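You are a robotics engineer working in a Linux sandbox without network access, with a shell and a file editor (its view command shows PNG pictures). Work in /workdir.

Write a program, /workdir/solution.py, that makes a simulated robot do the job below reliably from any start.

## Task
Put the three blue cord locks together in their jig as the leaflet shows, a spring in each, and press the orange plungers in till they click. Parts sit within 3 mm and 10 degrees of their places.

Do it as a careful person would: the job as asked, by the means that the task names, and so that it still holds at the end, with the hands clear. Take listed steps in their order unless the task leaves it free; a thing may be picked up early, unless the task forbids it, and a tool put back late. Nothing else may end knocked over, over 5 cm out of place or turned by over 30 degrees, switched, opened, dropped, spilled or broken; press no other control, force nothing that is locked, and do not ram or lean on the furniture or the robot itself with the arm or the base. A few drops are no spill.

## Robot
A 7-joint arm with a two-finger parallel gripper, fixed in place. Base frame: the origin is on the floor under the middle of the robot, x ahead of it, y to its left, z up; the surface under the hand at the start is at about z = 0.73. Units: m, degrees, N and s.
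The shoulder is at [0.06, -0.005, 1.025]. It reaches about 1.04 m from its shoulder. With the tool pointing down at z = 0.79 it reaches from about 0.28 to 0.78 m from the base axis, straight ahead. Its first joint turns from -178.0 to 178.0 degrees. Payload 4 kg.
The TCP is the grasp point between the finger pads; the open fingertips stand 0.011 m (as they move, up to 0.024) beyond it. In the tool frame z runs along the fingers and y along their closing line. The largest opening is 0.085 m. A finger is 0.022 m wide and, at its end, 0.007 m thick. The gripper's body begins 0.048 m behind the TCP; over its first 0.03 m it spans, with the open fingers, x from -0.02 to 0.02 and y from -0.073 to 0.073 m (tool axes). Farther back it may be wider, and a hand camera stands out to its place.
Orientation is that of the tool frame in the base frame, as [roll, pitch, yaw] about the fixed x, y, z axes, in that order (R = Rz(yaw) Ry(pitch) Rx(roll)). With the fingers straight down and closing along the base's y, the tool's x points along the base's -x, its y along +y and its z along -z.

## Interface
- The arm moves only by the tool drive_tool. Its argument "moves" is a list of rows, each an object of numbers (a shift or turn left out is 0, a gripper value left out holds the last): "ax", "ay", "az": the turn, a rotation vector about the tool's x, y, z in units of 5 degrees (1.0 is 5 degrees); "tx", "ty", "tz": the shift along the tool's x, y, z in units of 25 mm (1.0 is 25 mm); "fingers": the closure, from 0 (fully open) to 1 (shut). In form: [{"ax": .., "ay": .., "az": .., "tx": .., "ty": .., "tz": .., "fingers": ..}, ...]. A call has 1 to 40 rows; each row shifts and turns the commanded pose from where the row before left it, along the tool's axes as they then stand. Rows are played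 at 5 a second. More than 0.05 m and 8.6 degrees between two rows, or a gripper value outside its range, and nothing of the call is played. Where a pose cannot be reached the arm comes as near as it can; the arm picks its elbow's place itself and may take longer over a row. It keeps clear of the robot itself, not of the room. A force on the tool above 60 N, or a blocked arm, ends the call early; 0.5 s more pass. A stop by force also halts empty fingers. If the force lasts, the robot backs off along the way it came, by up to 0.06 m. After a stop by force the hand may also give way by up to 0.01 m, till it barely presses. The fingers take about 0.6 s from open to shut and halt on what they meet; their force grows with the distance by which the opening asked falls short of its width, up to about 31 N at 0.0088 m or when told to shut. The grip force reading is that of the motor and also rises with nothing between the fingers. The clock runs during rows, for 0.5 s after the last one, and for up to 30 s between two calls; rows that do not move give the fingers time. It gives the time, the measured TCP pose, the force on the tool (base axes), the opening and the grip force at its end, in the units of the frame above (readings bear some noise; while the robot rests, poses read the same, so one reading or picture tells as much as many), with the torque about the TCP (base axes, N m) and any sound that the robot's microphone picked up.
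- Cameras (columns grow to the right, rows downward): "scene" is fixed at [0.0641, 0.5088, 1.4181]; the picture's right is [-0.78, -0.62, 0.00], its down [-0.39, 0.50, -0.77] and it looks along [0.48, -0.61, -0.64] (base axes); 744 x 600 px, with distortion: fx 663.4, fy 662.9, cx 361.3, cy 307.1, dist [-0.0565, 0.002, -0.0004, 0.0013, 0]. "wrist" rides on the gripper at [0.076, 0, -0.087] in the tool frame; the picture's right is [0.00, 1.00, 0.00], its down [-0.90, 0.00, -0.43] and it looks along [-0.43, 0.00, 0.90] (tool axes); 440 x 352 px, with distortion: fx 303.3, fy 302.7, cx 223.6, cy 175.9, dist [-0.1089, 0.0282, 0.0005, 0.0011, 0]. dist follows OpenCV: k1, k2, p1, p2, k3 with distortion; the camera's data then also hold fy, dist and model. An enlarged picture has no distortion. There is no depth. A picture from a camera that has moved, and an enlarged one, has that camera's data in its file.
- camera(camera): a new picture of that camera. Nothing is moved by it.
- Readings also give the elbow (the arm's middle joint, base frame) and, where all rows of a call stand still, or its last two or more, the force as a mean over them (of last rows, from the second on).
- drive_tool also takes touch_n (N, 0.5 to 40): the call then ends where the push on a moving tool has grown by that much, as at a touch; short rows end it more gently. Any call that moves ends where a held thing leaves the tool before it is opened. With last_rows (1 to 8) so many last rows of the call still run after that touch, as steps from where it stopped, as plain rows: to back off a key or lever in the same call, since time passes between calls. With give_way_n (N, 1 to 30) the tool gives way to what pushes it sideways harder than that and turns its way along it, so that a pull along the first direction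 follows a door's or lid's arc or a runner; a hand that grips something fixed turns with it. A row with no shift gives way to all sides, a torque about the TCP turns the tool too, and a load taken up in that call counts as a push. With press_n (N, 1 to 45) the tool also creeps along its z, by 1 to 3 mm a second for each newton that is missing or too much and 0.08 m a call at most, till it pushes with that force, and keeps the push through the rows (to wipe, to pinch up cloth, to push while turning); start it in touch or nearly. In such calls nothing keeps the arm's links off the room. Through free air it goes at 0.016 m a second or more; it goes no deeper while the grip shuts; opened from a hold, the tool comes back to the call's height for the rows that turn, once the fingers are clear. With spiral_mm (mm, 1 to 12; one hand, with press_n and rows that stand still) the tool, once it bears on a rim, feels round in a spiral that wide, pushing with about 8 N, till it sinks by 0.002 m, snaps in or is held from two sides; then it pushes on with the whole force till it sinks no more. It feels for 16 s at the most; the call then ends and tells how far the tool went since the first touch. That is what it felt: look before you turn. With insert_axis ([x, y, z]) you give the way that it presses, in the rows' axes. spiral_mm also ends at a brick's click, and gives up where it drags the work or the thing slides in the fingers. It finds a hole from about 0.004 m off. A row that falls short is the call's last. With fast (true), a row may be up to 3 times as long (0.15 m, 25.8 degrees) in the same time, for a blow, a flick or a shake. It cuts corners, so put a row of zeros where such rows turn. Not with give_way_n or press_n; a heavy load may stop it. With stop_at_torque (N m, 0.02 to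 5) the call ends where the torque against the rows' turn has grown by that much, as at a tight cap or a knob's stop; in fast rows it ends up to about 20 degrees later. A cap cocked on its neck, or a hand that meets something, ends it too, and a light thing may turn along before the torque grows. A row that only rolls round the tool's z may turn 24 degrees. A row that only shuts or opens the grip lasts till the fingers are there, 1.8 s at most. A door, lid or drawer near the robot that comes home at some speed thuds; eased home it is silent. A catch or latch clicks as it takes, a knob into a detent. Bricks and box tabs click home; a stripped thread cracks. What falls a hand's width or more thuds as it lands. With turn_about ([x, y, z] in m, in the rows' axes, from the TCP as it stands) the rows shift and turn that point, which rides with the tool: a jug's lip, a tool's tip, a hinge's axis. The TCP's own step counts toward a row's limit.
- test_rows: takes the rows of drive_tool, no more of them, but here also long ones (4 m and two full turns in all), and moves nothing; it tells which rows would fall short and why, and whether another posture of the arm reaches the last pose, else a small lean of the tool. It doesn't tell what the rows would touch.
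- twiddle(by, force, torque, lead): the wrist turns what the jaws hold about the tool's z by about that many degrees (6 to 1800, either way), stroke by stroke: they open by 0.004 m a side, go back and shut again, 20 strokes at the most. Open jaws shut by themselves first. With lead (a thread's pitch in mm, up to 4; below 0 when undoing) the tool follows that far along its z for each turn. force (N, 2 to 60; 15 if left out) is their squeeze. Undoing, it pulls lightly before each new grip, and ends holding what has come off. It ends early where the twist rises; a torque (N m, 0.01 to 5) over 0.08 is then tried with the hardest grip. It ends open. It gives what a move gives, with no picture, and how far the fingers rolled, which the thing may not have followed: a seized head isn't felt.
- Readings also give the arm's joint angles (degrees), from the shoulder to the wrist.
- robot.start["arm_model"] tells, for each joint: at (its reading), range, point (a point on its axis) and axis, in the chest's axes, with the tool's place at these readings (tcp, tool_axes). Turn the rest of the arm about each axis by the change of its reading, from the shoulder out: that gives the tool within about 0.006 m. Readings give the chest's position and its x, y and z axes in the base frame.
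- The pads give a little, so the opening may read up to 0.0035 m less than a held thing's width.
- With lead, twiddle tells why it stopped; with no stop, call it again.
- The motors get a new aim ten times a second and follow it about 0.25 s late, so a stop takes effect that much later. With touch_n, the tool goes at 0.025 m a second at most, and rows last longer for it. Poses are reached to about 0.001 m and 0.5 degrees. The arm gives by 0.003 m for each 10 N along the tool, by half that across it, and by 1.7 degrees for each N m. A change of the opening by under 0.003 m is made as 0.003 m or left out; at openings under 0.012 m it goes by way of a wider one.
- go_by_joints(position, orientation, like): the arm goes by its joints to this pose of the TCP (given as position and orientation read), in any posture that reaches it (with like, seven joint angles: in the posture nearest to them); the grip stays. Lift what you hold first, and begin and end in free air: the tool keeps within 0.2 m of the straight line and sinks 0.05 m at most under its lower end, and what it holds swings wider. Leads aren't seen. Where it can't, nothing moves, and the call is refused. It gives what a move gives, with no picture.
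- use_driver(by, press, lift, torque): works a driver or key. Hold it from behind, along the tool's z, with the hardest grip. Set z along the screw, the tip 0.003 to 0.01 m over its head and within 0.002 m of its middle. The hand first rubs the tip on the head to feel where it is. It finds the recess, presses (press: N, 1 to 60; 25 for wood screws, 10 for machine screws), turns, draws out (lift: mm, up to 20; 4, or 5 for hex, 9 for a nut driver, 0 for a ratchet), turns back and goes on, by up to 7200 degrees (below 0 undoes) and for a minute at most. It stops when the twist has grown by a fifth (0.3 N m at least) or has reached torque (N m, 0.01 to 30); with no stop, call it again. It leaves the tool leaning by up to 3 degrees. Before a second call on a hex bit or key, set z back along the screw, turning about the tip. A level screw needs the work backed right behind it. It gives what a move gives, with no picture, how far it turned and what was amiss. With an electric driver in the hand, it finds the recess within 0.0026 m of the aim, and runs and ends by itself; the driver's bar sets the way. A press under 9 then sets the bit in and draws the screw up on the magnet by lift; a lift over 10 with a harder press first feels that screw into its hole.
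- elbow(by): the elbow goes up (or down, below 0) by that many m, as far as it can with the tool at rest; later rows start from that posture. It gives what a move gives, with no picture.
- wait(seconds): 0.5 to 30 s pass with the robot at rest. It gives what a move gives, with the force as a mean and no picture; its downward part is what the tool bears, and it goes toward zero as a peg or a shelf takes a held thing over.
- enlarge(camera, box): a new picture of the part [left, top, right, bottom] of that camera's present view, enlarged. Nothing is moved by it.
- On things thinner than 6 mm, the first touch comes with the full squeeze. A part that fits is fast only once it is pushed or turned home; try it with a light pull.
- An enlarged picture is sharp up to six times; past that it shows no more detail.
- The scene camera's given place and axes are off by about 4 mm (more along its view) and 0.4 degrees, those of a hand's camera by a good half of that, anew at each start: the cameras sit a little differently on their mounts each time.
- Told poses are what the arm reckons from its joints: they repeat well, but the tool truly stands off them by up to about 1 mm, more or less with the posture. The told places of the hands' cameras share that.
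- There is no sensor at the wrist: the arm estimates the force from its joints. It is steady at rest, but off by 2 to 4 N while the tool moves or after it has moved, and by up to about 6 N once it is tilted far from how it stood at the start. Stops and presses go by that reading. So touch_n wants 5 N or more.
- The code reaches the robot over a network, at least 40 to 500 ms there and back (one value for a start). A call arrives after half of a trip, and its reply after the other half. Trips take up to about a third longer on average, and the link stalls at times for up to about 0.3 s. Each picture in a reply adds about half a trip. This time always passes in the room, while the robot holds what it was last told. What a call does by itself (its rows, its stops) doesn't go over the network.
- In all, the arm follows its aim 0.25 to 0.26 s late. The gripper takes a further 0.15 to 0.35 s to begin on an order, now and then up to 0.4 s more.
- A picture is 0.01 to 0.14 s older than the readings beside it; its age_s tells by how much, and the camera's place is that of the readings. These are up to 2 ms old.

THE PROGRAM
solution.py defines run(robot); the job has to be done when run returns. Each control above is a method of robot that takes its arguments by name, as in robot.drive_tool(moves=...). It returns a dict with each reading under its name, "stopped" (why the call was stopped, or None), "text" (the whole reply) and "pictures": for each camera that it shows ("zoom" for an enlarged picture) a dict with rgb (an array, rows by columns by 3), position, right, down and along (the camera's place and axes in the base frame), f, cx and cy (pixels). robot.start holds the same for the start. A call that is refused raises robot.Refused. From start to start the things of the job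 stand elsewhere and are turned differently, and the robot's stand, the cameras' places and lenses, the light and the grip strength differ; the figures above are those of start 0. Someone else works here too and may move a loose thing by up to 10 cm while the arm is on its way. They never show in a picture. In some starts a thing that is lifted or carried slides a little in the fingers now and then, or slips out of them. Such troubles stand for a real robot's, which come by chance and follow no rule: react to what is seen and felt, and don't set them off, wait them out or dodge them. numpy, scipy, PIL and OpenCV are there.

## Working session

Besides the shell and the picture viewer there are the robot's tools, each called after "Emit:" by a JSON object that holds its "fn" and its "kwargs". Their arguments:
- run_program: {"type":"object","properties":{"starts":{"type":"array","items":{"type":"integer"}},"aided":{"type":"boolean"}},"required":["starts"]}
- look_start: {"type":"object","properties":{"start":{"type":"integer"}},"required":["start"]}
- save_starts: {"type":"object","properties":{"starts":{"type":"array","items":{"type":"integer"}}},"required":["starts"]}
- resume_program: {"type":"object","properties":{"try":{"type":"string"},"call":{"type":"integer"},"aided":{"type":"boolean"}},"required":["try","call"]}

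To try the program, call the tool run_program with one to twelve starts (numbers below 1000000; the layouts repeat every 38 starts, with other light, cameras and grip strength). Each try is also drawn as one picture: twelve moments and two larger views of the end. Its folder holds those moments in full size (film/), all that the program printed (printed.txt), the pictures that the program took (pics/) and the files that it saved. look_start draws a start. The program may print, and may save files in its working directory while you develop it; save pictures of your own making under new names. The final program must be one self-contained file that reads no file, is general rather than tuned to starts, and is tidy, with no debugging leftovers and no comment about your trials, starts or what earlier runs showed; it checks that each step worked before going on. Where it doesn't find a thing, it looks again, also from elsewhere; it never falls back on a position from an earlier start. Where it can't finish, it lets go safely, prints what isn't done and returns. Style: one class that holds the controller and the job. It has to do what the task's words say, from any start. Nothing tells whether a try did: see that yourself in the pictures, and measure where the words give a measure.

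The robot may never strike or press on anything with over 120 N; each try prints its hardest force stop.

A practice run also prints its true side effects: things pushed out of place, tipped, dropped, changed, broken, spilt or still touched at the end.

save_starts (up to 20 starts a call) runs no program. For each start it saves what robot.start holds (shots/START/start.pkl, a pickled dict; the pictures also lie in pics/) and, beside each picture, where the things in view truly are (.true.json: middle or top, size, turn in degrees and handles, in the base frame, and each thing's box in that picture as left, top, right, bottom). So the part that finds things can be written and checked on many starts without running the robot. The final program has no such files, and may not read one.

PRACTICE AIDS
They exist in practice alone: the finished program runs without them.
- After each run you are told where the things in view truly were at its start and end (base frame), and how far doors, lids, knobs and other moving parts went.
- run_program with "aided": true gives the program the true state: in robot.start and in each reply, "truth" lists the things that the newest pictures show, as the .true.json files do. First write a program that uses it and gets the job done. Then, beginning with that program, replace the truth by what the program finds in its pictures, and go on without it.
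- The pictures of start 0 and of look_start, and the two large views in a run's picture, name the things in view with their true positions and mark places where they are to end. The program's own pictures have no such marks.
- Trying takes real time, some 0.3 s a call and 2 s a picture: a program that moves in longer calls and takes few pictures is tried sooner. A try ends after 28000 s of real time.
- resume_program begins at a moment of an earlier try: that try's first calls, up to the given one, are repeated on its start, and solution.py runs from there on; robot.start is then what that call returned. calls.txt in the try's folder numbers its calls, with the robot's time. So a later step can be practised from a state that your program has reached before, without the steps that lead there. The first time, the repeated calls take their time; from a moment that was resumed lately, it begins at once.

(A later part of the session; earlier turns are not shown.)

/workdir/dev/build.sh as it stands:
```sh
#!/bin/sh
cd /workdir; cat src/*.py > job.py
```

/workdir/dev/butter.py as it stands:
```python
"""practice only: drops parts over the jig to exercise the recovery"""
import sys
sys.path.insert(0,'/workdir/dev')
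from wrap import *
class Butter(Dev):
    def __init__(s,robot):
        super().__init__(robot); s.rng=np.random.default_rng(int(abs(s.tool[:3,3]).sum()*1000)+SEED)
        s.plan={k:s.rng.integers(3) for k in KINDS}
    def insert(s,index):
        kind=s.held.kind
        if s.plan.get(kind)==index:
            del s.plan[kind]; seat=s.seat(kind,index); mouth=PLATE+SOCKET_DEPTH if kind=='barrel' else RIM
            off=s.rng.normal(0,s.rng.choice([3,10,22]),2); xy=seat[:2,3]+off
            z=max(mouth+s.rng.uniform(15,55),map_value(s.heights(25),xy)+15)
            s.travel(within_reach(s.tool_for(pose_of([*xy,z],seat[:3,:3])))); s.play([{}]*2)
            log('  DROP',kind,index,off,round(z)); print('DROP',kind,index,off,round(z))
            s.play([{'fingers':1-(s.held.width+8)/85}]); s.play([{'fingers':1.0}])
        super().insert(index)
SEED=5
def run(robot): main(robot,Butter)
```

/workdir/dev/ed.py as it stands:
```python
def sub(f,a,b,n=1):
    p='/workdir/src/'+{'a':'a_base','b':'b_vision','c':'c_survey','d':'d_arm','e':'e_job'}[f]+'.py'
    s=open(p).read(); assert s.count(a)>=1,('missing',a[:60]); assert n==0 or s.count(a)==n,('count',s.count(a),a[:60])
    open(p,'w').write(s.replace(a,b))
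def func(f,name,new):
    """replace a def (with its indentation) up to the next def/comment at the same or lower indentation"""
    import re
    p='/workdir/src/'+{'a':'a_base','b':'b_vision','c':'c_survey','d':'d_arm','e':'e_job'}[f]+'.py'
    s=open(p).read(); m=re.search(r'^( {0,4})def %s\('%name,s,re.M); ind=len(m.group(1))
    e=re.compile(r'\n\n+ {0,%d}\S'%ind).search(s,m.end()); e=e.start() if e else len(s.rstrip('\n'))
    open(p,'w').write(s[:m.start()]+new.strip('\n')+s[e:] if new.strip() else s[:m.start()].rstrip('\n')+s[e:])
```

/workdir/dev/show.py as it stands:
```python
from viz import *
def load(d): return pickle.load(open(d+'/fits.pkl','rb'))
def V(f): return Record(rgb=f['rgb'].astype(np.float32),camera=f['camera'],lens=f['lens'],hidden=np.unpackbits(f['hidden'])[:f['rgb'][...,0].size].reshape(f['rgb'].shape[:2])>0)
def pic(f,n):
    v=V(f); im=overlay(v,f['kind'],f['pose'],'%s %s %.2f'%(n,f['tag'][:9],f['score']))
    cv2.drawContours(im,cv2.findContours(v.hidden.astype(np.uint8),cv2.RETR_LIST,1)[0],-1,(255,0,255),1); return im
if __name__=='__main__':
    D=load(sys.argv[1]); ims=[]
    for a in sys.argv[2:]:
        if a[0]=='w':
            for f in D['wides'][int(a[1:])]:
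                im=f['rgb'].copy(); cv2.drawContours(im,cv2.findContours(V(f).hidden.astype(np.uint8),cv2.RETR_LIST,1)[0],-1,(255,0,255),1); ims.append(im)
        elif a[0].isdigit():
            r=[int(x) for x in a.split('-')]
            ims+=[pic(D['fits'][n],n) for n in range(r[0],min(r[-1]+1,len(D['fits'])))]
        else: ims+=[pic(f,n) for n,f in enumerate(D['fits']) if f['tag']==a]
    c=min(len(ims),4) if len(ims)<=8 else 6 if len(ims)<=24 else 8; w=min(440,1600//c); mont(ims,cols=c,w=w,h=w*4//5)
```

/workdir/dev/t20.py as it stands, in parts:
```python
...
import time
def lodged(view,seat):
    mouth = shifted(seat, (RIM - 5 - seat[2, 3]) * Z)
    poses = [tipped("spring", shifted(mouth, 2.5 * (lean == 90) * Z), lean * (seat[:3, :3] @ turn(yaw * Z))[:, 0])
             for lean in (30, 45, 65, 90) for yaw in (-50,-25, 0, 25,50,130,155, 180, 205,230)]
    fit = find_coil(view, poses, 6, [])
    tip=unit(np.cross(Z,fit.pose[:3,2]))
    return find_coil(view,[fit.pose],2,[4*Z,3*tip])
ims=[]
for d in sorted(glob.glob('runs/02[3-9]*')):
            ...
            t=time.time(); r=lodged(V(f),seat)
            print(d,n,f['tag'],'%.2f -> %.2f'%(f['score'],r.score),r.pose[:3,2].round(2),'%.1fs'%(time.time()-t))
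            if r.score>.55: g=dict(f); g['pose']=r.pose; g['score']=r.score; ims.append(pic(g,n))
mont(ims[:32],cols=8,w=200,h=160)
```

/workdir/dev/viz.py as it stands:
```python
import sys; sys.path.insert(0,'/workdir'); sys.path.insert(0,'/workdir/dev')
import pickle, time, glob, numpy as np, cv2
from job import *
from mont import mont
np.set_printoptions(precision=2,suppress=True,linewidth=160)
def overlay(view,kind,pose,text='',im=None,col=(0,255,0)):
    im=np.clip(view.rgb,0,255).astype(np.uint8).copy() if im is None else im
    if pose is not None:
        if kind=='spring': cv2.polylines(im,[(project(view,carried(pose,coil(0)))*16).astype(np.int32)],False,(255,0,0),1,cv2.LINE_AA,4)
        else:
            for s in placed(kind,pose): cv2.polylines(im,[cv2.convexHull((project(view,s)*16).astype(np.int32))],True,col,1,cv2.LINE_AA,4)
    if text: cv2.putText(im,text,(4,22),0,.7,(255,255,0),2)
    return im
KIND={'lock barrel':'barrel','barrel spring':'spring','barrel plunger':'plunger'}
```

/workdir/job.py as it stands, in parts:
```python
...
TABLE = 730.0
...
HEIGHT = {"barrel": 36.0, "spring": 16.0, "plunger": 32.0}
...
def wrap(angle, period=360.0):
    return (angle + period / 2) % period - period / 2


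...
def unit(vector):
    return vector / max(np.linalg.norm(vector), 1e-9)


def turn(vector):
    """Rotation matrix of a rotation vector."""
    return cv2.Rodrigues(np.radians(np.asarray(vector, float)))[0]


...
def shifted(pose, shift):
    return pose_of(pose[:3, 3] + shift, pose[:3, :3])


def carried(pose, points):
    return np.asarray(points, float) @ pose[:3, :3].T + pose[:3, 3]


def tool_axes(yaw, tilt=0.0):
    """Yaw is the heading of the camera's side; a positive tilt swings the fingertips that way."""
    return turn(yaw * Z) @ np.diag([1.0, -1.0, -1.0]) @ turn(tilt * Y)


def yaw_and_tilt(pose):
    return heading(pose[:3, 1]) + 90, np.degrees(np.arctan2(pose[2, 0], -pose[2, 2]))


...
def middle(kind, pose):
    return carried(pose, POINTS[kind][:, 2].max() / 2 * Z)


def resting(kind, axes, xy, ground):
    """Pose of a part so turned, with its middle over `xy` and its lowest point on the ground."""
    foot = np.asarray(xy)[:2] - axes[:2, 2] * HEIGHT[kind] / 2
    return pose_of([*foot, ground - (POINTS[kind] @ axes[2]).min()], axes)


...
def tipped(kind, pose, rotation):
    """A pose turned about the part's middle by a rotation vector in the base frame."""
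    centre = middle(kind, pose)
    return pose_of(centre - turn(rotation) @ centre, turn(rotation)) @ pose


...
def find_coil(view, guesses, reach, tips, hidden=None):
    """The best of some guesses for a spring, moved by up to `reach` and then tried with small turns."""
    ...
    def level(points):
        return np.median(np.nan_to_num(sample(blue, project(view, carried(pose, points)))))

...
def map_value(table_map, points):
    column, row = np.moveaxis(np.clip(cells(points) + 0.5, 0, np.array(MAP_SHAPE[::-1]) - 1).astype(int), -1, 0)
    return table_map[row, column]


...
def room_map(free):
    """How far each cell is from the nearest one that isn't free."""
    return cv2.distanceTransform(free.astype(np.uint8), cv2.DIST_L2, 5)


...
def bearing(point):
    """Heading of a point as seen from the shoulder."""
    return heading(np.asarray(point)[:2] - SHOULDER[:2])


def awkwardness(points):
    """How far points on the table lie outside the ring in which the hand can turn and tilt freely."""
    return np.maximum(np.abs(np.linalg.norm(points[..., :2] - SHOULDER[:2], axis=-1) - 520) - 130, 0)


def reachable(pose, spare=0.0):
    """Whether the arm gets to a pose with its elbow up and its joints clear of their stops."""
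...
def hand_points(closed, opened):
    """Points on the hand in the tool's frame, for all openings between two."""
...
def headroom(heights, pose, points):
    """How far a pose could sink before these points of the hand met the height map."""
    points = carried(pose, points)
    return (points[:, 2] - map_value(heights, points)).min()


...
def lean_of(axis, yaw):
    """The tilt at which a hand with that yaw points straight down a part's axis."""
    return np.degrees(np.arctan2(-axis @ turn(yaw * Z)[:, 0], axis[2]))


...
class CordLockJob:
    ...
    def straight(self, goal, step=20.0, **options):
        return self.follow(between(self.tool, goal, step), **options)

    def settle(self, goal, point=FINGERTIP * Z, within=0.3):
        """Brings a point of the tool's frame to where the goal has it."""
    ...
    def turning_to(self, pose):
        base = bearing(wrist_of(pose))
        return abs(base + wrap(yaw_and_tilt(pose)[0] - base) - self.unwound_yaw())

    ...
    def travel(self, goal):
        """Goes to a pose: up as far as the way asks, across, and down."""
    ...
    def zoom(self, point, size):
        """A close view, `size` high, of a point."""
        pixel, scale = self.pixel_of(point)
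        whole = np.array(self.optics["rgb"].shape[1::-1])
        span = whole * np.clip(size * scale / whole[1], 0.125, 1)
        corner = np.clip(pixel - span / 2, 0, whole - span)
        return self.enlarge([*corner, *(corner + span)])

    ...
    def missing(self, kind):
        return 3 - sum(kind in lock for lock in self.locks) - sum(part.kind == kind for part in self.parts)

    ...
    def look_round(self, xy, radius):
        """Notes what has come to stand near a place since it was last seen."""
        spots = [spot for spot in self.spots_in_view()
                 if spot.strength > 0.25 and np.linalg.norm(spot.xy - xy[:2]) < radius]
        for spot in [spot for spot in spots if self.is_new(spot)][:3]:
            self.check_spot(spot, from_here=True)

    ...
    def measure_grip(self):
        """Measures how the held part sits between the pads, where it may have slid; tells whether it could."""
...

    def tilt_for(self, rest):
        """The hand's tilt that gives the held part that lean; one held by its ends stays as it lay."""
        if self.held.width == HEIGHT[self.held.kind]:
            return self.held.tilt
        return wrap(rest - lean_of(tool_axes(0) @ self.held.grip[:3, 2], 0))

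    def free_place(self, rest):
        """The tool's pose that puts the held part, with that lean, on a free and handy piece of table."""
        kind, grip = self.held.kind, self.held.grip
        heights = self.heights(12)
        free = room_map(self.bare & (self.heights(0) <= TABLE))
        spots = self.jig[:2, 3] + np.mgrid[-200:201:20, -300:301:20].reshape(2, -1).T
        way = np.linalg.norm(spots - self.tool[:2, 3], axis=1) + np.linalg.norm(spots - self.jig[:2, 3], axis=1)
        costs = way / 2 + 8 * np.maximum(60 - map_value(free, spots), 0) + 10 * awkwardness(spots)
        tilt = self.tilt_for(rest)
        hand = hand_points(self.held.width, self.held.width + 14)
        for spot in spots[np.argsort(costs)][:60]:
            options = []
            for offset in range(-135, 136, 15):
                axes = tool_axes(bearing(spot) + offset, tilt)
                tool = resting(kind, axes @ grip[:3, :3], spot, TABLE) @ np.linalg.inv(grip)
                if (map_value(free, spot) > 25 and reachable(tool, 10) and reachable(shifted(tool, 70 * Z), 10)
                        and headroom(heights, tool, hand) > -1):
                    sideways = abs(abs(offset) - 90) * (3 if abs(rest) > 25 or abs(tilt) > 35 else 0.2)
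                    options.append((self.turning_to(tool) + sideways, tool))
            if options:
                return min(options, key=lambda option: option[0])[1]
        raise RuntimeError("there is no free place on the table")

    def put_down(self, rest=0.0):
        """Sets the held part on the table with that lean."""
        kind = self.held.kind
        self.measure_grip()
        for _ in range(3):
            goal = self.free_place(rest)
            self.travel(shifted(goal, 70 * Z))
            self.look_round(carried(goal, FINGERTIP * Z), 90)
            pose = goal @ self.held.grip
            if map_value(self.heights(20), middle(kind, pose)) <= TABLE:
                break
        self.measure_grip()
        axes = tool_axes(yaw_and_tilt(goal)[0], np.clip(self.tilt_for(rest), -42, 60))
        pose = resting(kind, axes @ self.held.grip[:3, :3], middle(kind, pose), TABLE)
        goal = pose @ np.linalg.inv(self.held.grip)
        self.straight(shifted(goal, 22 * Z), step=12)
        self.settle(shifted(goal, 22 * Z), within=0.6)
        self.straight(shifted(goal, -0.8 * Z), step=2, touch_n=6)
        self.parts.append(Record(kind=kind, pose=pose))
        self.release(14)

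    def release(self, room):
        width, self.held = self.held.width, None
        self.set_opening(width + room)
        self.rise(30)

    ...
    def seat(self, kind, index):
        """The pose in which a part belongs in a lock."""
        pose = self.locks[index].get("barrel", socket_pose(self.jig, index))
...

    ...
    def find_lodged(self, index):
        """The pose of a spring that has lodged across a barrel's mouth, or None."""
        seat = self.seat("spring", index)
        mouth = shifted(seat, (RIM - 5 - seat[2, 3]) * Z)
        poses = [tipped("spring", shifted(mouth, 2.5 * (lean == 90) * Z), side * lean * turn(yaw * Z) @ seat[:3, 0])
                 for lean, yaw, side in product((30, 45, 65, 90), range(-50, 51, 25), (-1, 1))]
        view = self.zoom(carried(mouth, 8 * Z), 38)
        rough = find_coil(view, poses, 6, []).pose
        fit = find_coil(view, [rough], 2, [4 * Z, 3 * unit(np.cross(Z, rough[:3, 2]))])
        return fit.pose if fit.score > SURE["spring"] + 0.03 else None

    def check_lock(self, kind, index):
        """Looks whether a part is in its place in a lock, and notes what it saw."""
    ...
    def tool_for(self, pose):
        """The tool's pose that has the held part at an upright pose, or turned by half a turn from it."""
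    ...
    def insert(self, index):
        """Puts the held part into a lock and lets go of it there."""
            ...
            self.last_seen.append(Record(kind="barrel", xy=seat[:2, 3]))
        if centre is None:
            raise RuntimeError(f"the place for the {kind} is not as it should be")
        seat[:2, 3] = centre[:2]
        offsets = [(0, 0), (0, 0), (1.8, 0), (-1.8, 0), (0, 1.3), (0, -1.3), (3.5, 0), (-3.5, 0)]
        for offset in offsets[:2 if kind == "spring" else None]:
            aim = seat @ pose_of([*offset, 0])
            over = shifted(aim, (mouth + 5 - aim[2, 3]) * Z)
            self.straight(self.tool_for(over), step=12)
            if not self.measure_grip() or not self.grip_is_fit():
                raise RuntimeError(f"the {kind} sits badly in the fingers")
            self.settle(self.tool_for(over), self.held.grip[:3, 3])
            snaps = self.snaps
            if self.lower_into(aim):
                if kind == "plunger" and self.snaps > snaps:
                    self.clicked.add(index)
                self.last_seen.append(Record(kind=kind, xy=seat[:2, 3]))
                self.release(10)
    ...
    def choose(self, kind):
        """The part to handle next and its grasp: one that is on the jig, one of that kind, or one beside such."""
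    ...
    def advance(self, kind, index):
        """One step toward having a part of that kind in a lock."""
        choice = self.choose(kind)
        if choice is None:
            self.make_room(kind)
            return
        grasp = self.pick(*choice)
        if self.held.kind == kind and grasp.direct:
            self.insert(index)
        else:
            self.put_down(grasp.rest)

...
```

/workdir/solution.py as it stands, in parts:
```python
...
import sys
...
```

```bash
cd /workdir; sed -n 225,330p runs/026_start33/log.txt | cut -c1-210
```

```text
    #120 scan_jig spring 0.60 [708.2 175.2 730. ] ax[0.0, 0.0, 1.0] h-150
   plan_grasp spring [811.  264.2 737. ] yaw/tilt [60. 20.] w 12 gap 8 direct False rest 0 cost 5.7
t479 pick spring[811.  264.2 738. ]
    wide15 [('s', 811, 262, 0.7), ('p', 594, 183, 0.35), ('s', 671, 471, 0.26)]
    #121 pick spring 0.93 [811.1 264.4 730. ] ax[0.0, 0.0, 1.0] h60
    #122 pick spring 0.97 [811.  264.2 730. ] ax[0.0, 0.0, 1.0] h-30
   plan_grasp spring [811.  264.2 737. ] yaw/tilt [60. 20.] w 12 gap 8 direct False rest 0 cost 5.6
t503 put_down 0.0
    #123 measure_grip spring 0.74 [809.6 261.8 760.2] ax[0.09, 0.15, 0.98] h-60
   measure_grip (True, '[-5.   0.5 29.6] ax[0.5, 0.0, -0.87] h117', 'w12.0')
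    wide16 []
    #124 measure_grip spring 0.75 [648.4 220.4 800.3] ax[-0.03, -0.08, 1.0] h-24
   measure_grip (True, '[-3.4  0.2 30.2] ax[0.42, 0.0, -0.91] h90', 'w12.0')
   plan_grasp spring [648.1 219.2 737. ] yaw/tilt [60.  0.] w 12 gap 8 direct True rest 0 cost 0.1
t516 pick spring[648.1 219.2 738. ]
    wide17 [('p', 586, 185, 0.85), ('s', 648, 219, 0.84), ('p', 514, 96, 0.85), ('s', 560, 144, 0.61), ('s', 598, 144, 0.66), ('p', 625, 86, 0.51), ('s', 576, 28, 0.78), ('s', 577, 121, 0.79), ('s', 577, 75, 0.
    #125 pick spring 0.93 [648. 219. 730.] ax[0.0, 0.0, 1.0] h180
    #126 pick spring 0.96 [648.2 219.5 730. ] ax[0.0, 0.0, 1.0] h-60
   plan_grasp spring [648.2 219.5 737. ] yaw/tilt [60.  0.] w 12 gap 8 direct True rest 0 cost 0.1
t536 insert 1
    #127 measure_grip spring 0.79 [709.1  80.6 828.3] ax[-0.0, -0.0, 1.0] h-58
   measure_grip (True, '[-0.2  0.  30.5] ax[0.01, -0.0, -1.0] h150', 'w12.0')
    #128 insert seated barrel 0.76 [708.   79.9 738.1] ax[0.0, -0.0, 1.0] h92
    #129 measure_grip spring 0.77 [708.5  80.2 783.8] ax[-0.0, 0.0, 1.0] h-28
   measure_grip (True, '[-0.8  0.3 30.5] ax[0.01, -0.0, -1.0] h120', 'w12.0')
  !! insert RuntimeError("the hand can't get to its place") [708.9  77.8 809.1] [-8.6, 67.0, -46.6, 51.5, 44.1, 75.5, 64.2]
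t545 recover
t546 put_down 0.0
    #130 measure_grip spring 0.78 [706.   76.  798.3] ax[0.01, 0.01, 1.0] h-28
   measure_grip (True, '[-1.1  0.  30.5] ax[0.01, -0.0, -1.0] h120', 'w12.0')
    wide18 [('s', 691, -11, 0.22), ('s', 735, -6, 0.16), ('s', 504, -265, 0.36), ('s', 851, -278, 0.28), ('s', 550, -261, 0.24)]
    #131 measure_grip spring 0.82 [687.7 -99.9 799.4] ax[-0.0, -0.0, 1.0] h-24
   measure_grip (True, '[-0.2  0.  30.5] ax[0.01, -0.0, -1.0] h120', 'w12.0')
   plan_grasp spring [ 688.1 -100.8  737. ] yaw/tilt [90.  0.] w 12 gap 8 direct True rest 0 cost 0.3
t559 pick spring[ 688.1 -100.8  738. ]
    wide19 [('s', 688, -97, 0.69), ('s', 689, -13, 0.15), ('s', 744, -265, 0.23)]
    #132 pick spring 0.95 [687.6 -98.4 730. ] ax[0.0, 0.0, 1.0] h180
    #133 pick spring 0.96 [687.6 -98.7 730. ] ax[0.0, 0.0, 1.0] h180
   plan_grasp spring [687.6 -98.7 737. ] yaw/tilt [90.  0.] w 12 gap 8 direct True rest 0 cost 0.2
t579 insert 1
    #134 measure_grip spring 0.81 [708.9  79.6 828.2] ax[-0.01, -0.0, 1.0] h-59
   measure_grip (True, '[ 0.1  0.  30.5] ax[0.0, -0.0, -1.0] h150', 'w12.0')
    #135 insert seated barrel 0.46 [708.5  80.1 738. ] ax[0.0, 0.0, 1.0] h92
  !! insert RuntimeError('the place for the spring is not as it should be') [708.8  79.4 858.7] [-8.6, 64.2, -48.8, 48.4, 43.2, 81.0, 65.4]
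t583 recover
t583 put_down 0.0
    #136 measure_grip spring 0.80 [708.9  79.  828.2] ax[-0.01, -0.0, 1.0] h-59
   measure_grip (True, '[-0.5  0.  30.5] ax[0.0, -0.0, -1.0] h150', 'w12.0')
    wide20 [('s', 691, -12, 0.2), ('s', 736, -5, 0.17), ('s', 504, -265, 0.38), ('s', 836, -270, 0.25), ('s', 853, -284, 0.3), ('s', 552, -261, 0.23)]
    #137 measure_grip spring 0.86 [ 687.9 -101.1  800.2] ax[-0.01, 0.0, 1.0] h36
   measure_grip (True, '[-0.5  0.5 30.5] ax[0.0, -0.0, -1.0] h60', 'w12.0')
t596 check_lock barrel 1
    #138 check_lock seated barrel 0.47 [708.5  80.1 738. ] ax[0.0, -0.0, 1.0] h91
t600 search_near barrel[708.2  80.2]
    wide21 [('b', 708, 79, 0.82), ('p', 516, 99, 0.84), ('p', 586, 186, 0.75), ('p', 631, 90, 0.72), ('s', 458, 136, 0.53), ('s', 463, 159, 0.39), ('s', 460, 104, 0.37), ('s', 688, -97, 0.29), ('s', 460, 13, 0.
t604 check_spot barrel[708.  79.]
    #139 check_spot barrel 0.66 [714.5  54.1 751. ] ax[-0.21, 0.98, 0.06] h23
    #140 check_spot barrel 0.70 [708.1  81.4 750.9] ax[0.1, -0.07, 0.99] h94
t608 check_spot spring[458. 136.]
    #141 check_spot spring 0.37 [446.1 125.5 736. ] ax[1.0, -0.0, 0.0] h101
t612 check_spot spring[463. 159.]
    #142 check_spot spring 0.36 [455.8 163.  736. ] ax[1.0, -0.0, 0.0] h90
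t614 check_spot spring[460. 104.]
    #143 check_spot spring 0.37 [455.3 114.4 736. ] ax[1.0, -0.0, 0.0] h90
   plan_grasp barrel [711.2  79.1 774.6] yaw/tilt [94.2  0. ] w 19 gap 8 direct True rest 0 cost 0.4
t616 pick barrel[710.   80.  768.7]
    wide22 [('b', 710, 76, 0.89), ('p', 516, 99, 0.86), ('p', 631, 89, 0.76), ('s', 461, 81, 0.36), ('s', 685, -101, 0.27), ('s', 595, 142, 0.36), ('s', 679, 163, 0.21), ('s', 735, 164, 0.21), ('s', 577, 34, 0.
    #144 pick barrel 0.79 [707.1  80.8 747.8] ax[0.1, -0.18, 0.98] h88
    #145 pick barrel 0.77 [708.4  79.1 739.6] ax[0.14, -0.24, 0.96] h85
    #146 pick barrel 0.61 [709.8  80.8 750. ] ax[0.0, 0.0, 1.0] h116
    #147 pick barrel 0.63 [715.6  54.9 750.7] ax[-0.25, 0.97, 0.08] h25
   plan_grasp barrel [710.5  75.7 761.5] yaw/tilt [116.4   0. ] w 19 gap 8 direct True rest 0 cost 0.3
  !! pick RuntimeError('a barrel is not where it was') [710.1  75.2 821.3] [-9.8, 67.5, -51.3, 50.6, 47.7, 78.3, 88.0]
t636 recover
t636 check_lock barrel 1
    #148 check_lock seated barrel 0.46 [708.4  80.3 738. ] ax[0.0, 0.0, 1.0] h90
t639 search_near barrel[710.5  75.7]
    wide23 [('b', 708, 80, 0.79), ('p', 516, 99, 0.84), ('p', 586, 186, 0.74), ('p', 631, 90, 0.72), ('s', 459, 102, 0.42), ('s', 458, 133, 0.44), ('s', 460, 9, 0.33), ('s', 462, 159, 0.34), ('s', 459, 58, 0.29
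t643 check_spot barrel[708.  80.]
    #149 check_spot barrel 0.67 [714.3  53.7 750.3] ax[-0.19, 0.98, 0.05] h21
    #150 check_spot barrel 0.76 [707.7  81.1 748.6] ax[0.12, -0.12, 0.99] h89
t646 check_spot spring[459. 102.]
    #151 check_spot spring 0.38 [454.9 119.5 736. ] ax[1.0, -0.0, 0.0] h90
t650 check_spot spring[458. 133.]
    #152 check_spot spring 0.37 [446.4 124.1 736. ] ax[1.0, -0.0, 0.0] h101
t652 check_spot spring[460.   9.]
    #153 check_spot spring 0.38 [446.4   0.7 736. ] ax[1.0, -0.0, 0.0] h101
   plan_grasp barrel [711.3  77.6 772.1] yaw/tilt [90.2  0. ] w 19 gap 8 direct False rest 0 cost 5.4
t655 pick barrel[709.9  79.  766.4]
    wide24 [('b', 710, 75, 0.89), ('p', 516, 99, 0.86), ('p', 632, 89, 0.77), ('p', 589, 181, 0.45), ('s', 461, 82, 0.43), ('s', 687, -92, 0.32), ('s', 595, 142, 0.39), ('s', 680, 163, 0.25), ('s', 725, 169, 0.
    #154 pick barrel 0.80 [707.4  81.  748.6] ax[0.08, -0.17, 0.98] h90
    #155 pick barrel 0.76 [708.6  79.1 739.7] ax[0.12, -0.24, 0.96] h86
    #156 pick barrel 0.77 [707.7  80.8 748.3] ax[0.12, -0.14, 0.98] h89
    #157 pick barrel 0.66 [714.3  54.3 750.7] ax[-0.19, 0.98, 0.07] h23
   plan_grasp barrel [711.4  74.6 767.1] yaw/tilt [90.2  0. ] w 19 gap 8 direct False rest 0 cost 5.4
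t673 put_down 0.0
    #158 measure_grip barrel 0.79 [708.5  80.9 773.6] ax[0.11, -0.15, 0.98] h88
    #159 measure_grip barrel 0.83 [708.5  80.7 772.4] ax[0.11, -0.2, 0.97] h88
    #160 measure_grip barrel 0.80 [708.5  83.  772. ] ax[0.1, -0.46, 0.88] h87
   measure_grip (True, '[ 5.4 -3.4 48.8] ax[-0.2, 0.11, -0.97] h2', 'w19.5')
    wide25 [('s', 688, -102, 0.37), ('s', 461, -3, 0.33), ('s', 680, -5, 0.25), ('s', 460, 17, 0.25), ('s', 442, -3, 0.15), ('s', 400, -94, 0.21), ('s', 393, -180, 0.37), ('b', 394, -178, 0.09), ('s', 295, -309
    #161 measure_grip barrel 0.90 [566.4 -60.4 801.5] ax[0.11, 0.03, 0.99] h81
    #162 measure_grip barrel 0.92 [566.3 -61.2 800.1] ax[0.1, -0.01, 0.99] h81
    #163 measure_grip barrel 0.95 [566.3 -61.4 798.8] ax[0.1, -0.09, 0.99] h81
   measure_grip (True, '[ 5.7 -3.1 47.7] ax[-0.15, 0.1, -0.98] h3', 'w19.5')
      t684 [569.3 -59.3 782.1] F [-2.3  0.5 -2. ] w19.5 stopped in row 12: the force on the tool changed by as much as was asked; the commanded pose now lies on the row's line, as far along as the tool got ["st
```

```bash
cd /workdir; sed -n 203,226p runs/026_start33/log.txt | cut -c1-170; python3 dev/show.py runs/026_start33 108-109 127-130 134-135 138 140 144-145
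```

```text
   plan_grasp spring [634.2 294.3 737. ] yaw/tilt [90.  0.] w 12 gap 8 direct True rest 0 cost 0.2
  DROP spring 1 [ 4.2 -8.3] 817
t450 recover
t450 check_lock spring 1
    #108 check_lock spring 0.53 [707.5  79.4 741.6] ax[-0.01, 0.37, 0.93] h154
    #109 check_lock spring 0.55 [713.6  84.9 771.3] ax[-0.71, -0.02, 0.71] h-110
t453 search_near spring[712.7  72.6]
    wide14 [('p', 516, 99, 0.84), ('p', 587, 185, 0.71), ('p', 631, 90, 0.72), ('s', 459, 130, 0.49), ('s', 460, 100, 0.41), ('s', 461, 6, 0.36), ('s', 460, 54, 0.3), ('s
t458 check_spot spring[459. 130.]
    #110 check_spot spring 0.37 [455.1 146.2 736. ] ax[1.0, -0.0, 0.0] h90
t463 check_spot spring[460. 100.]
    #111 check_spot spring 0.37 [445.9 112.3 736. ] ax[1.0, -0.0, 0.0] h101
t465 check_spot spring[461.   6.]
    #112 check_spot spring 0.37 [455.6  -8.9 736. ] ax[1.0, -0.0, 0.0] h90
t467 scan_jig
    #113 scan_jig spring 0.00 [701.   17.8 744. ] ax[0.99, -0.1, 0.0] h-96
    #114 scan_jig spring 0.00 [714.1  55.8 738. ] ax[0.0, 0.0, 1.0] h120
    #115 scan_jig spring 0.57 [719.2  75.  744. ] ax[1.0, -0.0, 0.0] h-90
    #116 scan_jig spring 0.56 [720.3  69.4 736. ] ax[1.0, -0.0, 0.0] h-90
    #117 scan_jig spring 0.58 [717.9  85.3 756. ] ax[1.0, -0.0, 0.0] h90
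    #118 scan_jig spring 0.57 [708.1 178.3 738. ] ax[0.0, 0.0, 1.0] h-150
    #119 scan_jig spring 0.59 [708.2 177.5 736. ] ax[0.0, 0.0, 1.0] h-150
    #120 scan_jig spring 0.60 [708.2 175.2 730. ] ax[0.0, 0.0, 1.0] h-150
   plan_grasp spring [811.  264.2 737. ] yaw/tilt [60. 20.] w 12 gap 8 direct False rest 0 cost 5.7
```

View /tmp/m.png

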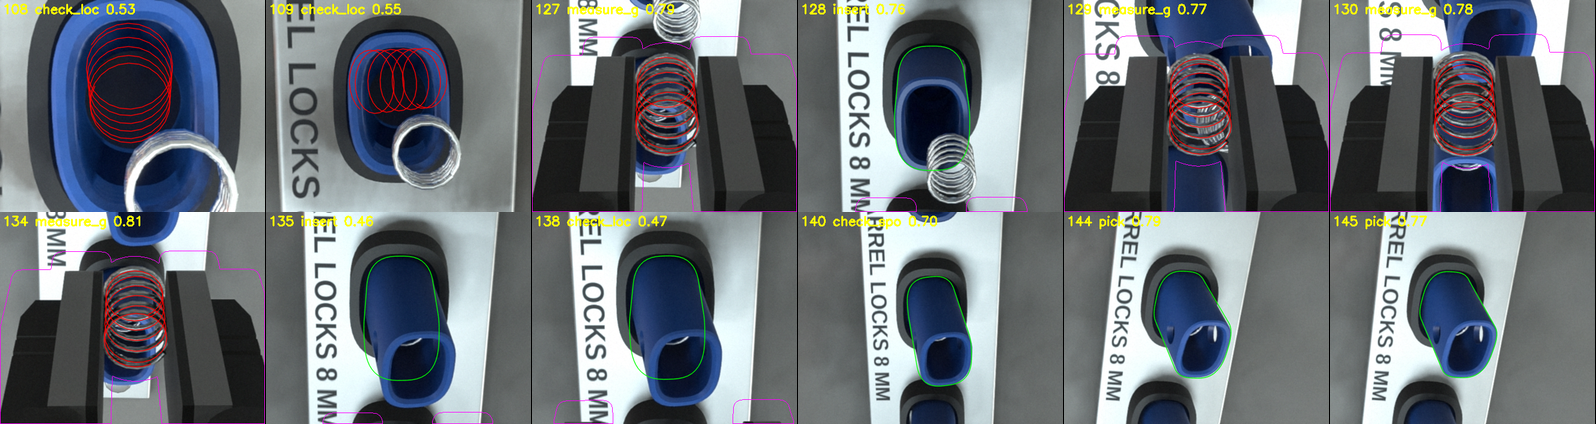

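```bash
cd /workdir; python3 - <<'E'
import re
s=open('dev/t20.py').read()
a=s.index('def lodged'); b=s.index('ims=[]')
s=s[:a]+'''def lodged(view,seat):
    mouth = shifted(seat, (RIM - 5 - seat[2, 3]) * Z)
    poses = [tipped("spring", shifted(mouth, 2.5 * (lean == 90) * Z), side * lean * turn(yaw * Z) @ seat[:3, 0])
             for lean, yaw, side in product((30, 45, 65, 90), range(-50, 51, 25), (-1, 1))]
    poses += [shifted(mouth, seat[:3, :3] @ [x, y, 5]) for x, y in product((-7, 7), (-5, 5))]
    rough = find_coil(view, poses, 6, []).pose
    return find_coil(view, [rough], 2, [4 * Z, 3 * unit(np.cross(Z, rough[:3, 2]))])
'''+s[b:]
s=s.replace("if r.score>.55:","if r.score<.75 or abs(r.pose[2,2])>.9:").replace("print(d,n","if r.score<.75 or abs(r.pose[2,2])>.9: print(d,n")
open('dev/t20.py','w').write(s)
E
python3 dev/t20.py
```

```text
runs/024_start1 102 check_lock 0.55 -> 0.61 [0. 0. 1.] 0.5s
runs/024_start10 105 check_lock 0.55 -> 0.57 [0. 0. 1.] 0.5s
runs/024_start36 123 check_lock 0.54 -> 0.55 [0. 0. 1.] 0.5s
runs/026_start18 131 check_lock 0.60 -> 0.58 [0. 0. 1.] 0.5s
runs/026_start2 75 check_lock 0.54 -> 0.61 [0. 0. 1.] 0.5s
runs/026_start2 94 check_lock 0.53 -> 0.60 [0. 0. 1.] 0.5s
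runs/026_start2 115 check_lock 0.55 -> 0.61 [0. 0. 1.] 0.5s
runs/026_start2 146 check_lock 0.54 -> 0.62 [0. 0. 1.] 0.5s
runs/026_start2 189 check_lock 0.54 -> 0.62 [0. 0. 1.] 0.5s
runs/026_start21 90 check_lock 0.54 -> 0.87 [0. 0. 1.] 0.5s
runs/026_start21 120 check_lock 0.53 -> 0.60 [0. 0. 1.] 0.5s
runs/026_start29 107 check_lock 0.56 -> 0.56 [0. 0. 1.] 0.5s
runs/026_start33 109 check_lock 0.55 -> 0.87 [0. 0. 1.] 0.5s
runs/026_start33 181 check_lock 0.55 -> 0.60 [0. 0. 1.] 0.5s
runs/026_start33 202 check_lock 0.54 -> 0.61 [0. 0. 1.] 0.5s
runs/026_start33 234 check_lock 0.54 -> 0.60 [0. 0. 1.] 0.5s
runs/026_start33 283 check_lock 0.55 -> 0.60 [0. 0. 1.] 0.5s
runs/026_start6 210 check_lock 0.66 -> 0.74 [-0.51 -0.63  0.59] 0.5s
```

View /tmp/m.png

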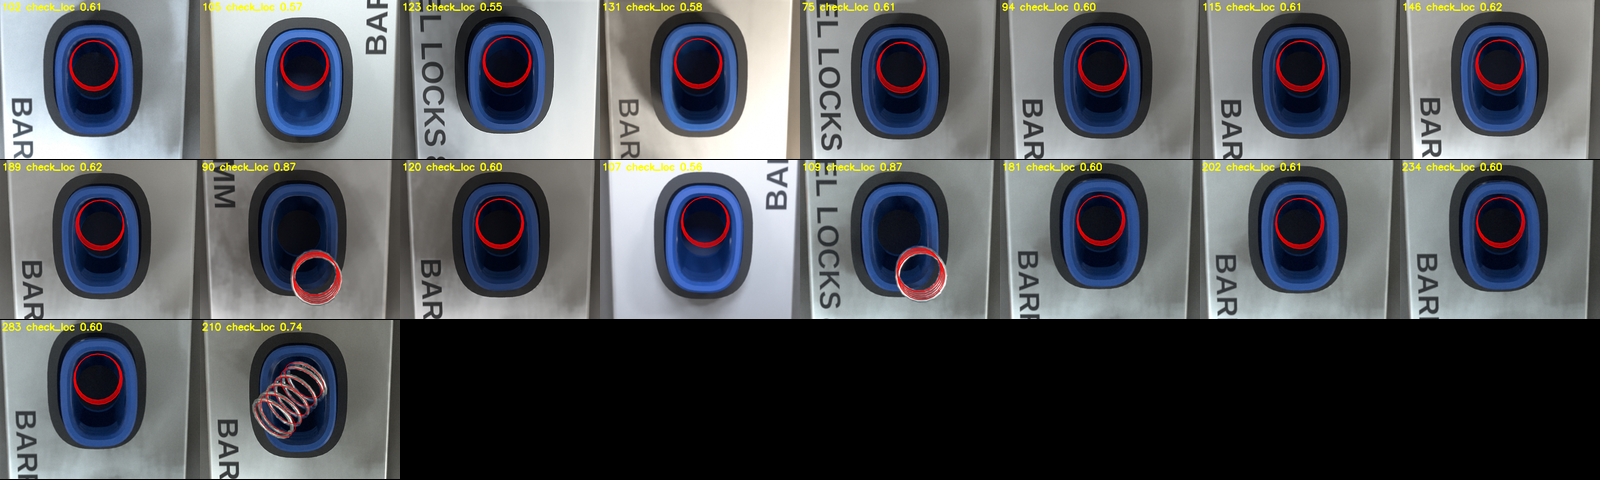

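```bash
cd /workdir; python3 - <<'E'
import sys; sys.path.insert(0,'dev')
from ed import *
sub('e','''lodged across a barrel's mouth, or None."""''','''lodged across a barrel's mouth or stands on its rim, or None."""''')
sub('e','''        view = self.zoom(carried(mouth, 8 * Z), 38)
''','''        poses += [shifted(mouth, seat[:3, :3] @ [x, y, 5]) for x, y in product((-7, 7), (-5, 5))]
        view = self.zoom(carried(mouth, 10 * Z), 42)
''')
sub('e','''            self.straight(self.tool_for(over), step=12)
''','''            self.straight(self.tool_for(over), step=12)
''')
E
dev/build.sh; for r in 25 29 37; do echo == $r; grep -n -B7 -A6 'no free place' runs/026_start$r/log.txt | cut -c1-190 | head -42; done
```

```text
== 25
220-    #107 pick plunger 0.86 [634.3  90.3 745.8] ax[-0.97, 0.13, -0.21] h-97
221-   plan_grasp plunger [608.1  94.  732.2] yaw/tilt [-7.  5.] w 26 gap 8 direct False rest 82 cost 14.5
222-t495 put_down 82.0
223-    #108 measure_grip plunger 0.42 [632.1  89.7 771.2] ax[-0.96, 0.15, -0.22] h-98
224-    #109 measure_grip plunger 0.89 [634.2  90.1 776.4] ax[-0.98, 0.11, -0.18] h-96
225-    #110 measure_grip plunger 0.90 [634.4  90.1 776.7] ax[-0.98, 0.11, -0.17] h-96
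226-   measure_grip (True, '[27.8 -0.3 12.4] ax[-1.0, 0.01, 0.09] h89', 'w26.0')
227:  !! put_down RuntimeError('there is no free place on the table') [605.6  93.4 786.2] [-2.3, 48.6, -21.7, 88.2, 26.3, 43.1, -38.0]
228-t495 recover
229-t496 put_down 100.2218603972402
230-    #111 measure_grip plunger 0.42 [631.9  89.5 801.3] ax[-0.96, 0.16, -0.22] h-99
231-    #112 measure_grip plunger 0.85 [634.1  90.  806.9] ax[-0.98, 0.12, -0.18] h-96
232-    #113 measure_grip plunger 0.86 [634.2  90.  807. ] ax[-0.98, 0.12, -0.17] h-96
233-   measure_grip (True, '[27.6  0.  12.1] ax[-1.0, 0.01, 0.08] h89', 'w26.0')
== 29
346-    #154 pick plunger 0.95 [524.9   5.6 736.4] ax[0.72, -0.68, 0.14] h46
347-   plan_grasp plunger [537.8  -6.7 736.7] yaw/tilt [136.4  30. ] w 26 gap 6 direct False rest 0 cost 9.3
348-t772 put_down 0.0
349-    #155 measure_grip plunger 0.85 [524.8   6.1 768.3] ax[0.72, -0.69, 0.11] h46
350-    #156 measure_grip plunger 0.92 [524.6   6.4 770.2] ax[0.72, -0.69, 0.07] h47
351-    #157 measure_grip plunger 0.92 [524.5   6.4 770.4] ax[0.73, -0.69, 0.07] h47
352-   measure_grip (True, '[16.8  0.4 29.5] ax[-0.82, -0.0, -0.57] h90', 'w26.1')
353:  !! put_down RuntimeError('there is no free place on the table') [545.7 -14.1 787.3] [-19.5, 60.2, -16.9, 67.8, -2.6, 78.2, 145.4]
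354-t772 recover
355-t773 put_down 85.65581105867552
356-    #158 measure_grip plunger 0.85 [525.    6.4 798.2] ax[0.72, -0.68, 0.12] h46
357-    #159 measure_grip plunger 0.91 [524.7   6.7 799.8] ax[0.72, -0.69, 0.08] h47
358-    #160 measure_grip plunger 0.92 [524.7   6.7 800.1] ax[0.73, -0.68, 0.07] h47
359-   measure_grip (True, '[17.1  0.5 29.9] ax[-0.82, -0.0, -0.57] h90', 'w26.1')
360:  !! put_down RuntimeError('there is no free place on the table') [546.  -14.2 817.1] [-19.7, 57.7, -17.4, 67.1, -2.8, 81.3, 144.7]
361-t773 put_down 85.57219272426666
362-    #161 measure_grip plunger 0.85 [524.9   6.4 798.1] ax[0.72, -0.69, 0.12] h46
363-    #162 measure_grip plunger 0.90 [524.7   6.6 799.5] ax[0.72, -0.69, 0.08] h47
364-    #163 measure_grip plunger 0.91 [524.6   6.7 799.8] ax[0.72, -0.69, 0.07] h47
365-   measure_grip (True, '[17.   0.5 30.1] ax[-0.82, -0.0, -0.57] h90', 'w26.1')
366:  !! put_down RuntimeError('there is no free place on the table') [546.  -14.2 817.1] [-19.7, 57.7, -17.4, 67.1, -2.8, 81.3, 144.7]
367-t773 put_down 85.59579487045373
368-    #164 measure_grip plunger 0.85 [524.9   6.4 798.1] ax[0.72, -0.68, 0.12] h46
369-    #165 measure_grip plunger 0.90 [524.7   6.6 799.5] ax[0.72, -0.69, 0.08] h47
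370-    #166 measure_grip plunger 0.91 [524.6   6.7 799.8] ax[0.72, -0.69, 0.07] h47
371-   measure_grip (True, '[17.   0.5 30.2] ax[-0.82, -0.0, -0.57] h90', 'w26.1')
372:  !! put_down RuntimeError('there is no free place on the table') [546.  -14.2 817.1] [-19.7, 57.7, -17.4, 67.1, -2.8, 81.3, 144.7]
373-t773 let_go
374-t781 search_near plunger[524.8   6.8]
375-    wide28 [('p', 537, -5, 0.76), ('s', 774, -391, 0.57), ('s', 357, -4, 0.17), ('s', 859, -225, 0.33), ('s', 863, -242, 0.35), ('s', 874, -169, 0.23), ('s', 314, -48, 0.16), ('s', 647, 
376-t787 check_spot plunger[537.  -5.]
377-    #167 check_spot plunger 0.88 [524.8   5.6 736.4] ax[0.71, -0.69, 0.14] h46
378-   plan_grasp plunger [536.1  -5.4 736.7] yaw/tilt [135.9  30. ] w 26 gap 6 direct False rest 0 cost 9.5
== 37
380-    #173 pick plunger 0.82 [ 622.5 -154.7  736.5] ax[0.2, 0.97, 0.14] h168
381-   plan_grasp plunger [ 627.7 -129.5  736.7] yaw/tilt [258.4  30. ] w 26 gap 8 direct False rest 0 cost 7.6
382-t798 put_down 0.0
383-    #174 measure_grip plunger 0.79 [ 622.1 -155.6  767.2] ax[0.2, 0.97, 0.12] h169
384-    #175 measure_grip plunger 0.83 [ 622.2 -155.7  766. ] ax[0.2, 0.98, 0.09] h169
385-    #176 measure_grip plunger 0.90 [ 622.1 -155.9  765.9] ax[0.2, 0.98, 0.01] h169
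386-   measure_grip (True, '[22.8  0.3 38.8] ax[-0.86, 0.0, -0.51] h90', 'w26.1')
387:  !! put_down RuntimeError('there is no free place on the table') [ 630.2 -117.6  788.1] [32.0, 74.2, 70.2, 72.3, -38.5, 67.0, -75.9]
388-t798 recover
389-t800 put_down 89.37026475681277
390-    #177 measure_grip plunger 0.79 [ 622.6 -155.5  797.9] ax[0.2, 0.97, 0.12] h168
391-    #178 measure_grip plunger 0.84 [ 622.7 -155.6  796.2] ax[0.2, 0.98, 0.09] h169
392-    #179 measure_grip plunger 0.93 [ 622.7 -155.5  794.8] ax[0.19, 0.97, 0.12] h169
393-   measure_grip (True, '[22.1  0.5 40.2] ax[-0.8, 0.0, -0.6] h90', 'w26.1')
```

```bash
cd /workdir; python3 - <<'E'
import sys; sys.path.insert(0,'dev')
from ed import *
func('e','tilt_for','''    def tilt_for(self, rest):
        """The hand's tilt that comes nearest to giving the held part that lean; one held by its ends stays level."""
        if self.held.width == HEIGHT[self.held.kind]:
            return self.held.tilt
        return np.clip(wrap(rest - lean_of(tool_axes(0) @ self.held.grip[:3, 2], 0)), -42, 60)

    def on_table(self, xy, yaw, rest):
        """The tool's pose that has the held part on the table with that lean, or as low as the fingers can go."""
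        kind, grip = self.held.kind, self.held.grip
        tool = resting(kind, tool_axes(yaw, self.tilt_for(rest)) @ grip[:3, :3], xy, TABLE) @ np.linalg.inv(grip)
        lowest = carried(tool, hand_points(self.held.width, self.held.width + 14))[:, 2].min()
        return shifted(tool, max(TABLE - lowest, 0) * Z)
''')
func('e','free_place','''    def free_place(self, rest):
        """The tool's pose that puts the held part, with that lean, on a free and handy piece of table."""
        heights = self.heights(12)
        free = room_map(self.bare & (self.heights(0) <= TABLE))
        spots = self.jig[:2, 3] + np.mgrid[-200:201:20, -300:301:20].reshape(2, -1).T
        spots = spots[map_value(free, spots) > 25]
        way = np.linalg.norm(spots - self.tool[:2, 3], axis=1) + np.linalg.norm(spots - self.jig[:2, 3], axis=1)
        costs = way / 2 + 8 * np.maximum(60 - map_value(free, spots), 0) + 10 * awkwardness(spots)
        hand = hand_points(self.held.width, self.held.width + 14)
        leaning = abs(rest) > 25 or abs(self.tilt_for(rest)) > 35
        for spot in spots[np.argsort(costs)][:60]:
            options = []
            for offset in range(-135, 136, 15):
                tool = self.on_table(spot, bearing(spot) + offset, rest)
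                if reachable(tool, 10) and reachable(shifted(tool, 70 * Z), 10) and headroom(heights, tool, hand) > -1:
                    options.append((self.turning_to(tool) + abs(abs(offset) - 90) * (3 if leaning else 0.2), tool))
            if options:
                return min(options, key=lambda option: option[0])[1]
        raise RuntimeError("there is no free place on the table")
''')
func('e','put_down','''    def put_down(self, rest=0.0):
        """Sets the held part on the table with that lean."""
        kind = self.held.kind
        self.measure_grip()
        for _ in range(3):
            goal = self.free_place(rest)
            spot = middle(kind, goal @ self.held.grip)
            self.travel(shifted(goal, 70 * Z))
            self.look_round(spot, 90)
            if map_value(self.heights(20), spot) <= TABLE:
                break
        self.measure_grip()
        goal = self.on_table(spot, yaw_and_tilt(goal)[0], rest)
        self.straight(shifted(goal, 22 * Z), step=12)
        self.settle(shifted(goal, 22 * Z), within=0.6)
        self.straight(shifted(goal, -0.8 * Z), step=2, touch_n=6)
        self.parts.append(Record(kind=kind, pose=goal @ self.held.grip))
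        self.release(14)
''')
sub('e','''            self.straight(self.tool_for(over), step=12)
            if not self.measure_grip()''','''            if self.straight(self.tool_for(over), step=5, touch_n=9):
                break
            if not self.measure_grip()''')
E
dev/build.sh; awk 'length>120' job.py; grep -n "def insert" -A38 job.py | tail -22; grep -c "force on the tool changed" runs/026_start*/log.txt | head; grep -h "force on the tool changed" runs/02[0-6]_start*/log.txt | awk '{print $0}' | cut -c1-70 | awk '{z=$4; gsub(/\]/,"",z); print int(z/10)*10}' | sort -n | uniq -c
```

```text
1510-        seat[:2, 3] = centre[:2]
1511-        offsets = [(0, 0), (0, 0), (1.8, 0), (-1.8, 0), (0, 1.3), (0, -1.3), (3.5, 0), (-3.5, 0)]
1512-        for offset in offsets[:2 if kind == "spring" else None]:
1513-            aim = seat @ pose_of([*offset, 0])
1514-            over = shifted(aim, (mouth + 5 - aim[2, 3]) * Z)
1515-            if self.straight(self.tool_for(over), step=5, touch_n=9):
1516-                break
1517-            if not self.measure_grip() or not self.grip_is_fit():
1518-                raise RuntimeError(f"the {kind} sits badly in the fingers")
1519-            self.settle(self.tool_for(over), self.held.grip[:3, 3])
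1520-            snaps = self.snaps
1521-            if self.lower_into(aim):
1522-                if kind == "plunger" and self.snaps > snaps:
1523-                    self.clicked.add(index)
1524-                self.last_seen.append(Record(kind=kind, xy=seat[:2, 3]))
1525-                self.release(10)
1526-                return
1527-        self.last_seen.append(Record(kind=kind, xy=seat[:2, 3]))
1528-        raise RuntimeError(f"the {kind} does not go in")
1529-
1530-    def lower_into(self, seat):
1531-        """Lowers the held part till it is home, or a spring as far as the fingers can go; else draws it out."""
runs/026_start1/log.txt:31
runs/026_start11/log.txt:7
runs/026_start12/log.txt:10
runs/026_start18/log.txt:7
runs/026_start2/log.txt:5
runs/026_start21/log.txt:9
runs/026_start25/log.txt:5
runs/026_start29/log.txt:5
runs/026_start32/log.txt:3
runs/026_start33/log.txt:21
      1 -200
      9 -120
      1 -110
      1 -100
      2 750
      9 760
     25 770
     74 780
     51 790
    286 800
    102 810
```

```bash
cd /workdir; python3 - <<'E'
import sys; sys.path.insert(0,'dev')
from ed import *
sub('e','''        choice = self.choose(kind)
        if choice is None:''','''        if kind == "spring" and self.missing(kind) > 0 and self.check_lock(kind, index):
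            return  # a lost spring has fallen into this barrel
        choice = self.choose(kind)
        if choice is None:''')
E
dev/build.sh; python3 -m pyflakes job.py 2>/dev/null; python3 -c "import ast;ast.parse(open('job.py').read())"; cat dev/wrap.py | head -30; diff solution.py dev/butter.py && echo same
```

```text
"""dev wrapper: logs calls and draws fits"""
import sys, os, time, pickle, traceback
sys.path.insert(0,'/workdir'); sys.path.insert(0,'/workdir/dev')
import numpy as np, cv2
import job
from job import *
from viz import overlay
np.set_printoptions(precision=1,suppress=True,linewidth=200)
LOG=[]; FITS=[]; DEPTH=[0]; CUR=[None]; TAG=['']
def log(*a): LOG.append(' '.join(str(x) for x in a))
def pstr(p):
    return '%s ax%s h%.0f'%(p[:3,3],np.round(p[:3,2],2).tolist(),heading(p[:3,0]))
def hook(name,getkind):
    f=getattr(job,name)
    def g(view,*a,**k):
        DEPTH[0]+=1
        try: r=f(view,*a,**k)
        finally: DEPTH[0]-=1
        if DEPTH[0]==0:
            fit=r[0] if isinstance(r,list) else r; kind=getkind(a); n=len(FITS)
            FITS.append(dict(fn=name,tag=TAG[0],kind=kind,args=a if name!='match_coil' else a,kw=k,rgb=view.rgb.astype(np.uint8),camera=view.camera,lens=view.lens,hidden=np.packbits(view.hidden),pose=fit.pose.copy(),score=fit.score,tool=CUR[0].tool))
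            FITS[-1]['args']=[x for x in a if not(isinstance(x,np.ndarray) and x.dtype==bool)]; FITS[-1]['kw']={q:v for q,v in k.items() if q!='hidden'}
            log('    #%d %s %s %.2f %s'%(n,TAG[0],kind,fit.score,pstr(fit.pose)))
        return r
    setattr(job,name,g)
for n in('find_resting','find_shape','fit_outline'): hook(n,lambda a:a[0])
for n in('find_coil','match_coil'): hook(n,lambda a:'spring')
class Dev(CordLockJob):
    wides=[]
    def take_readings(s,r):
same
```

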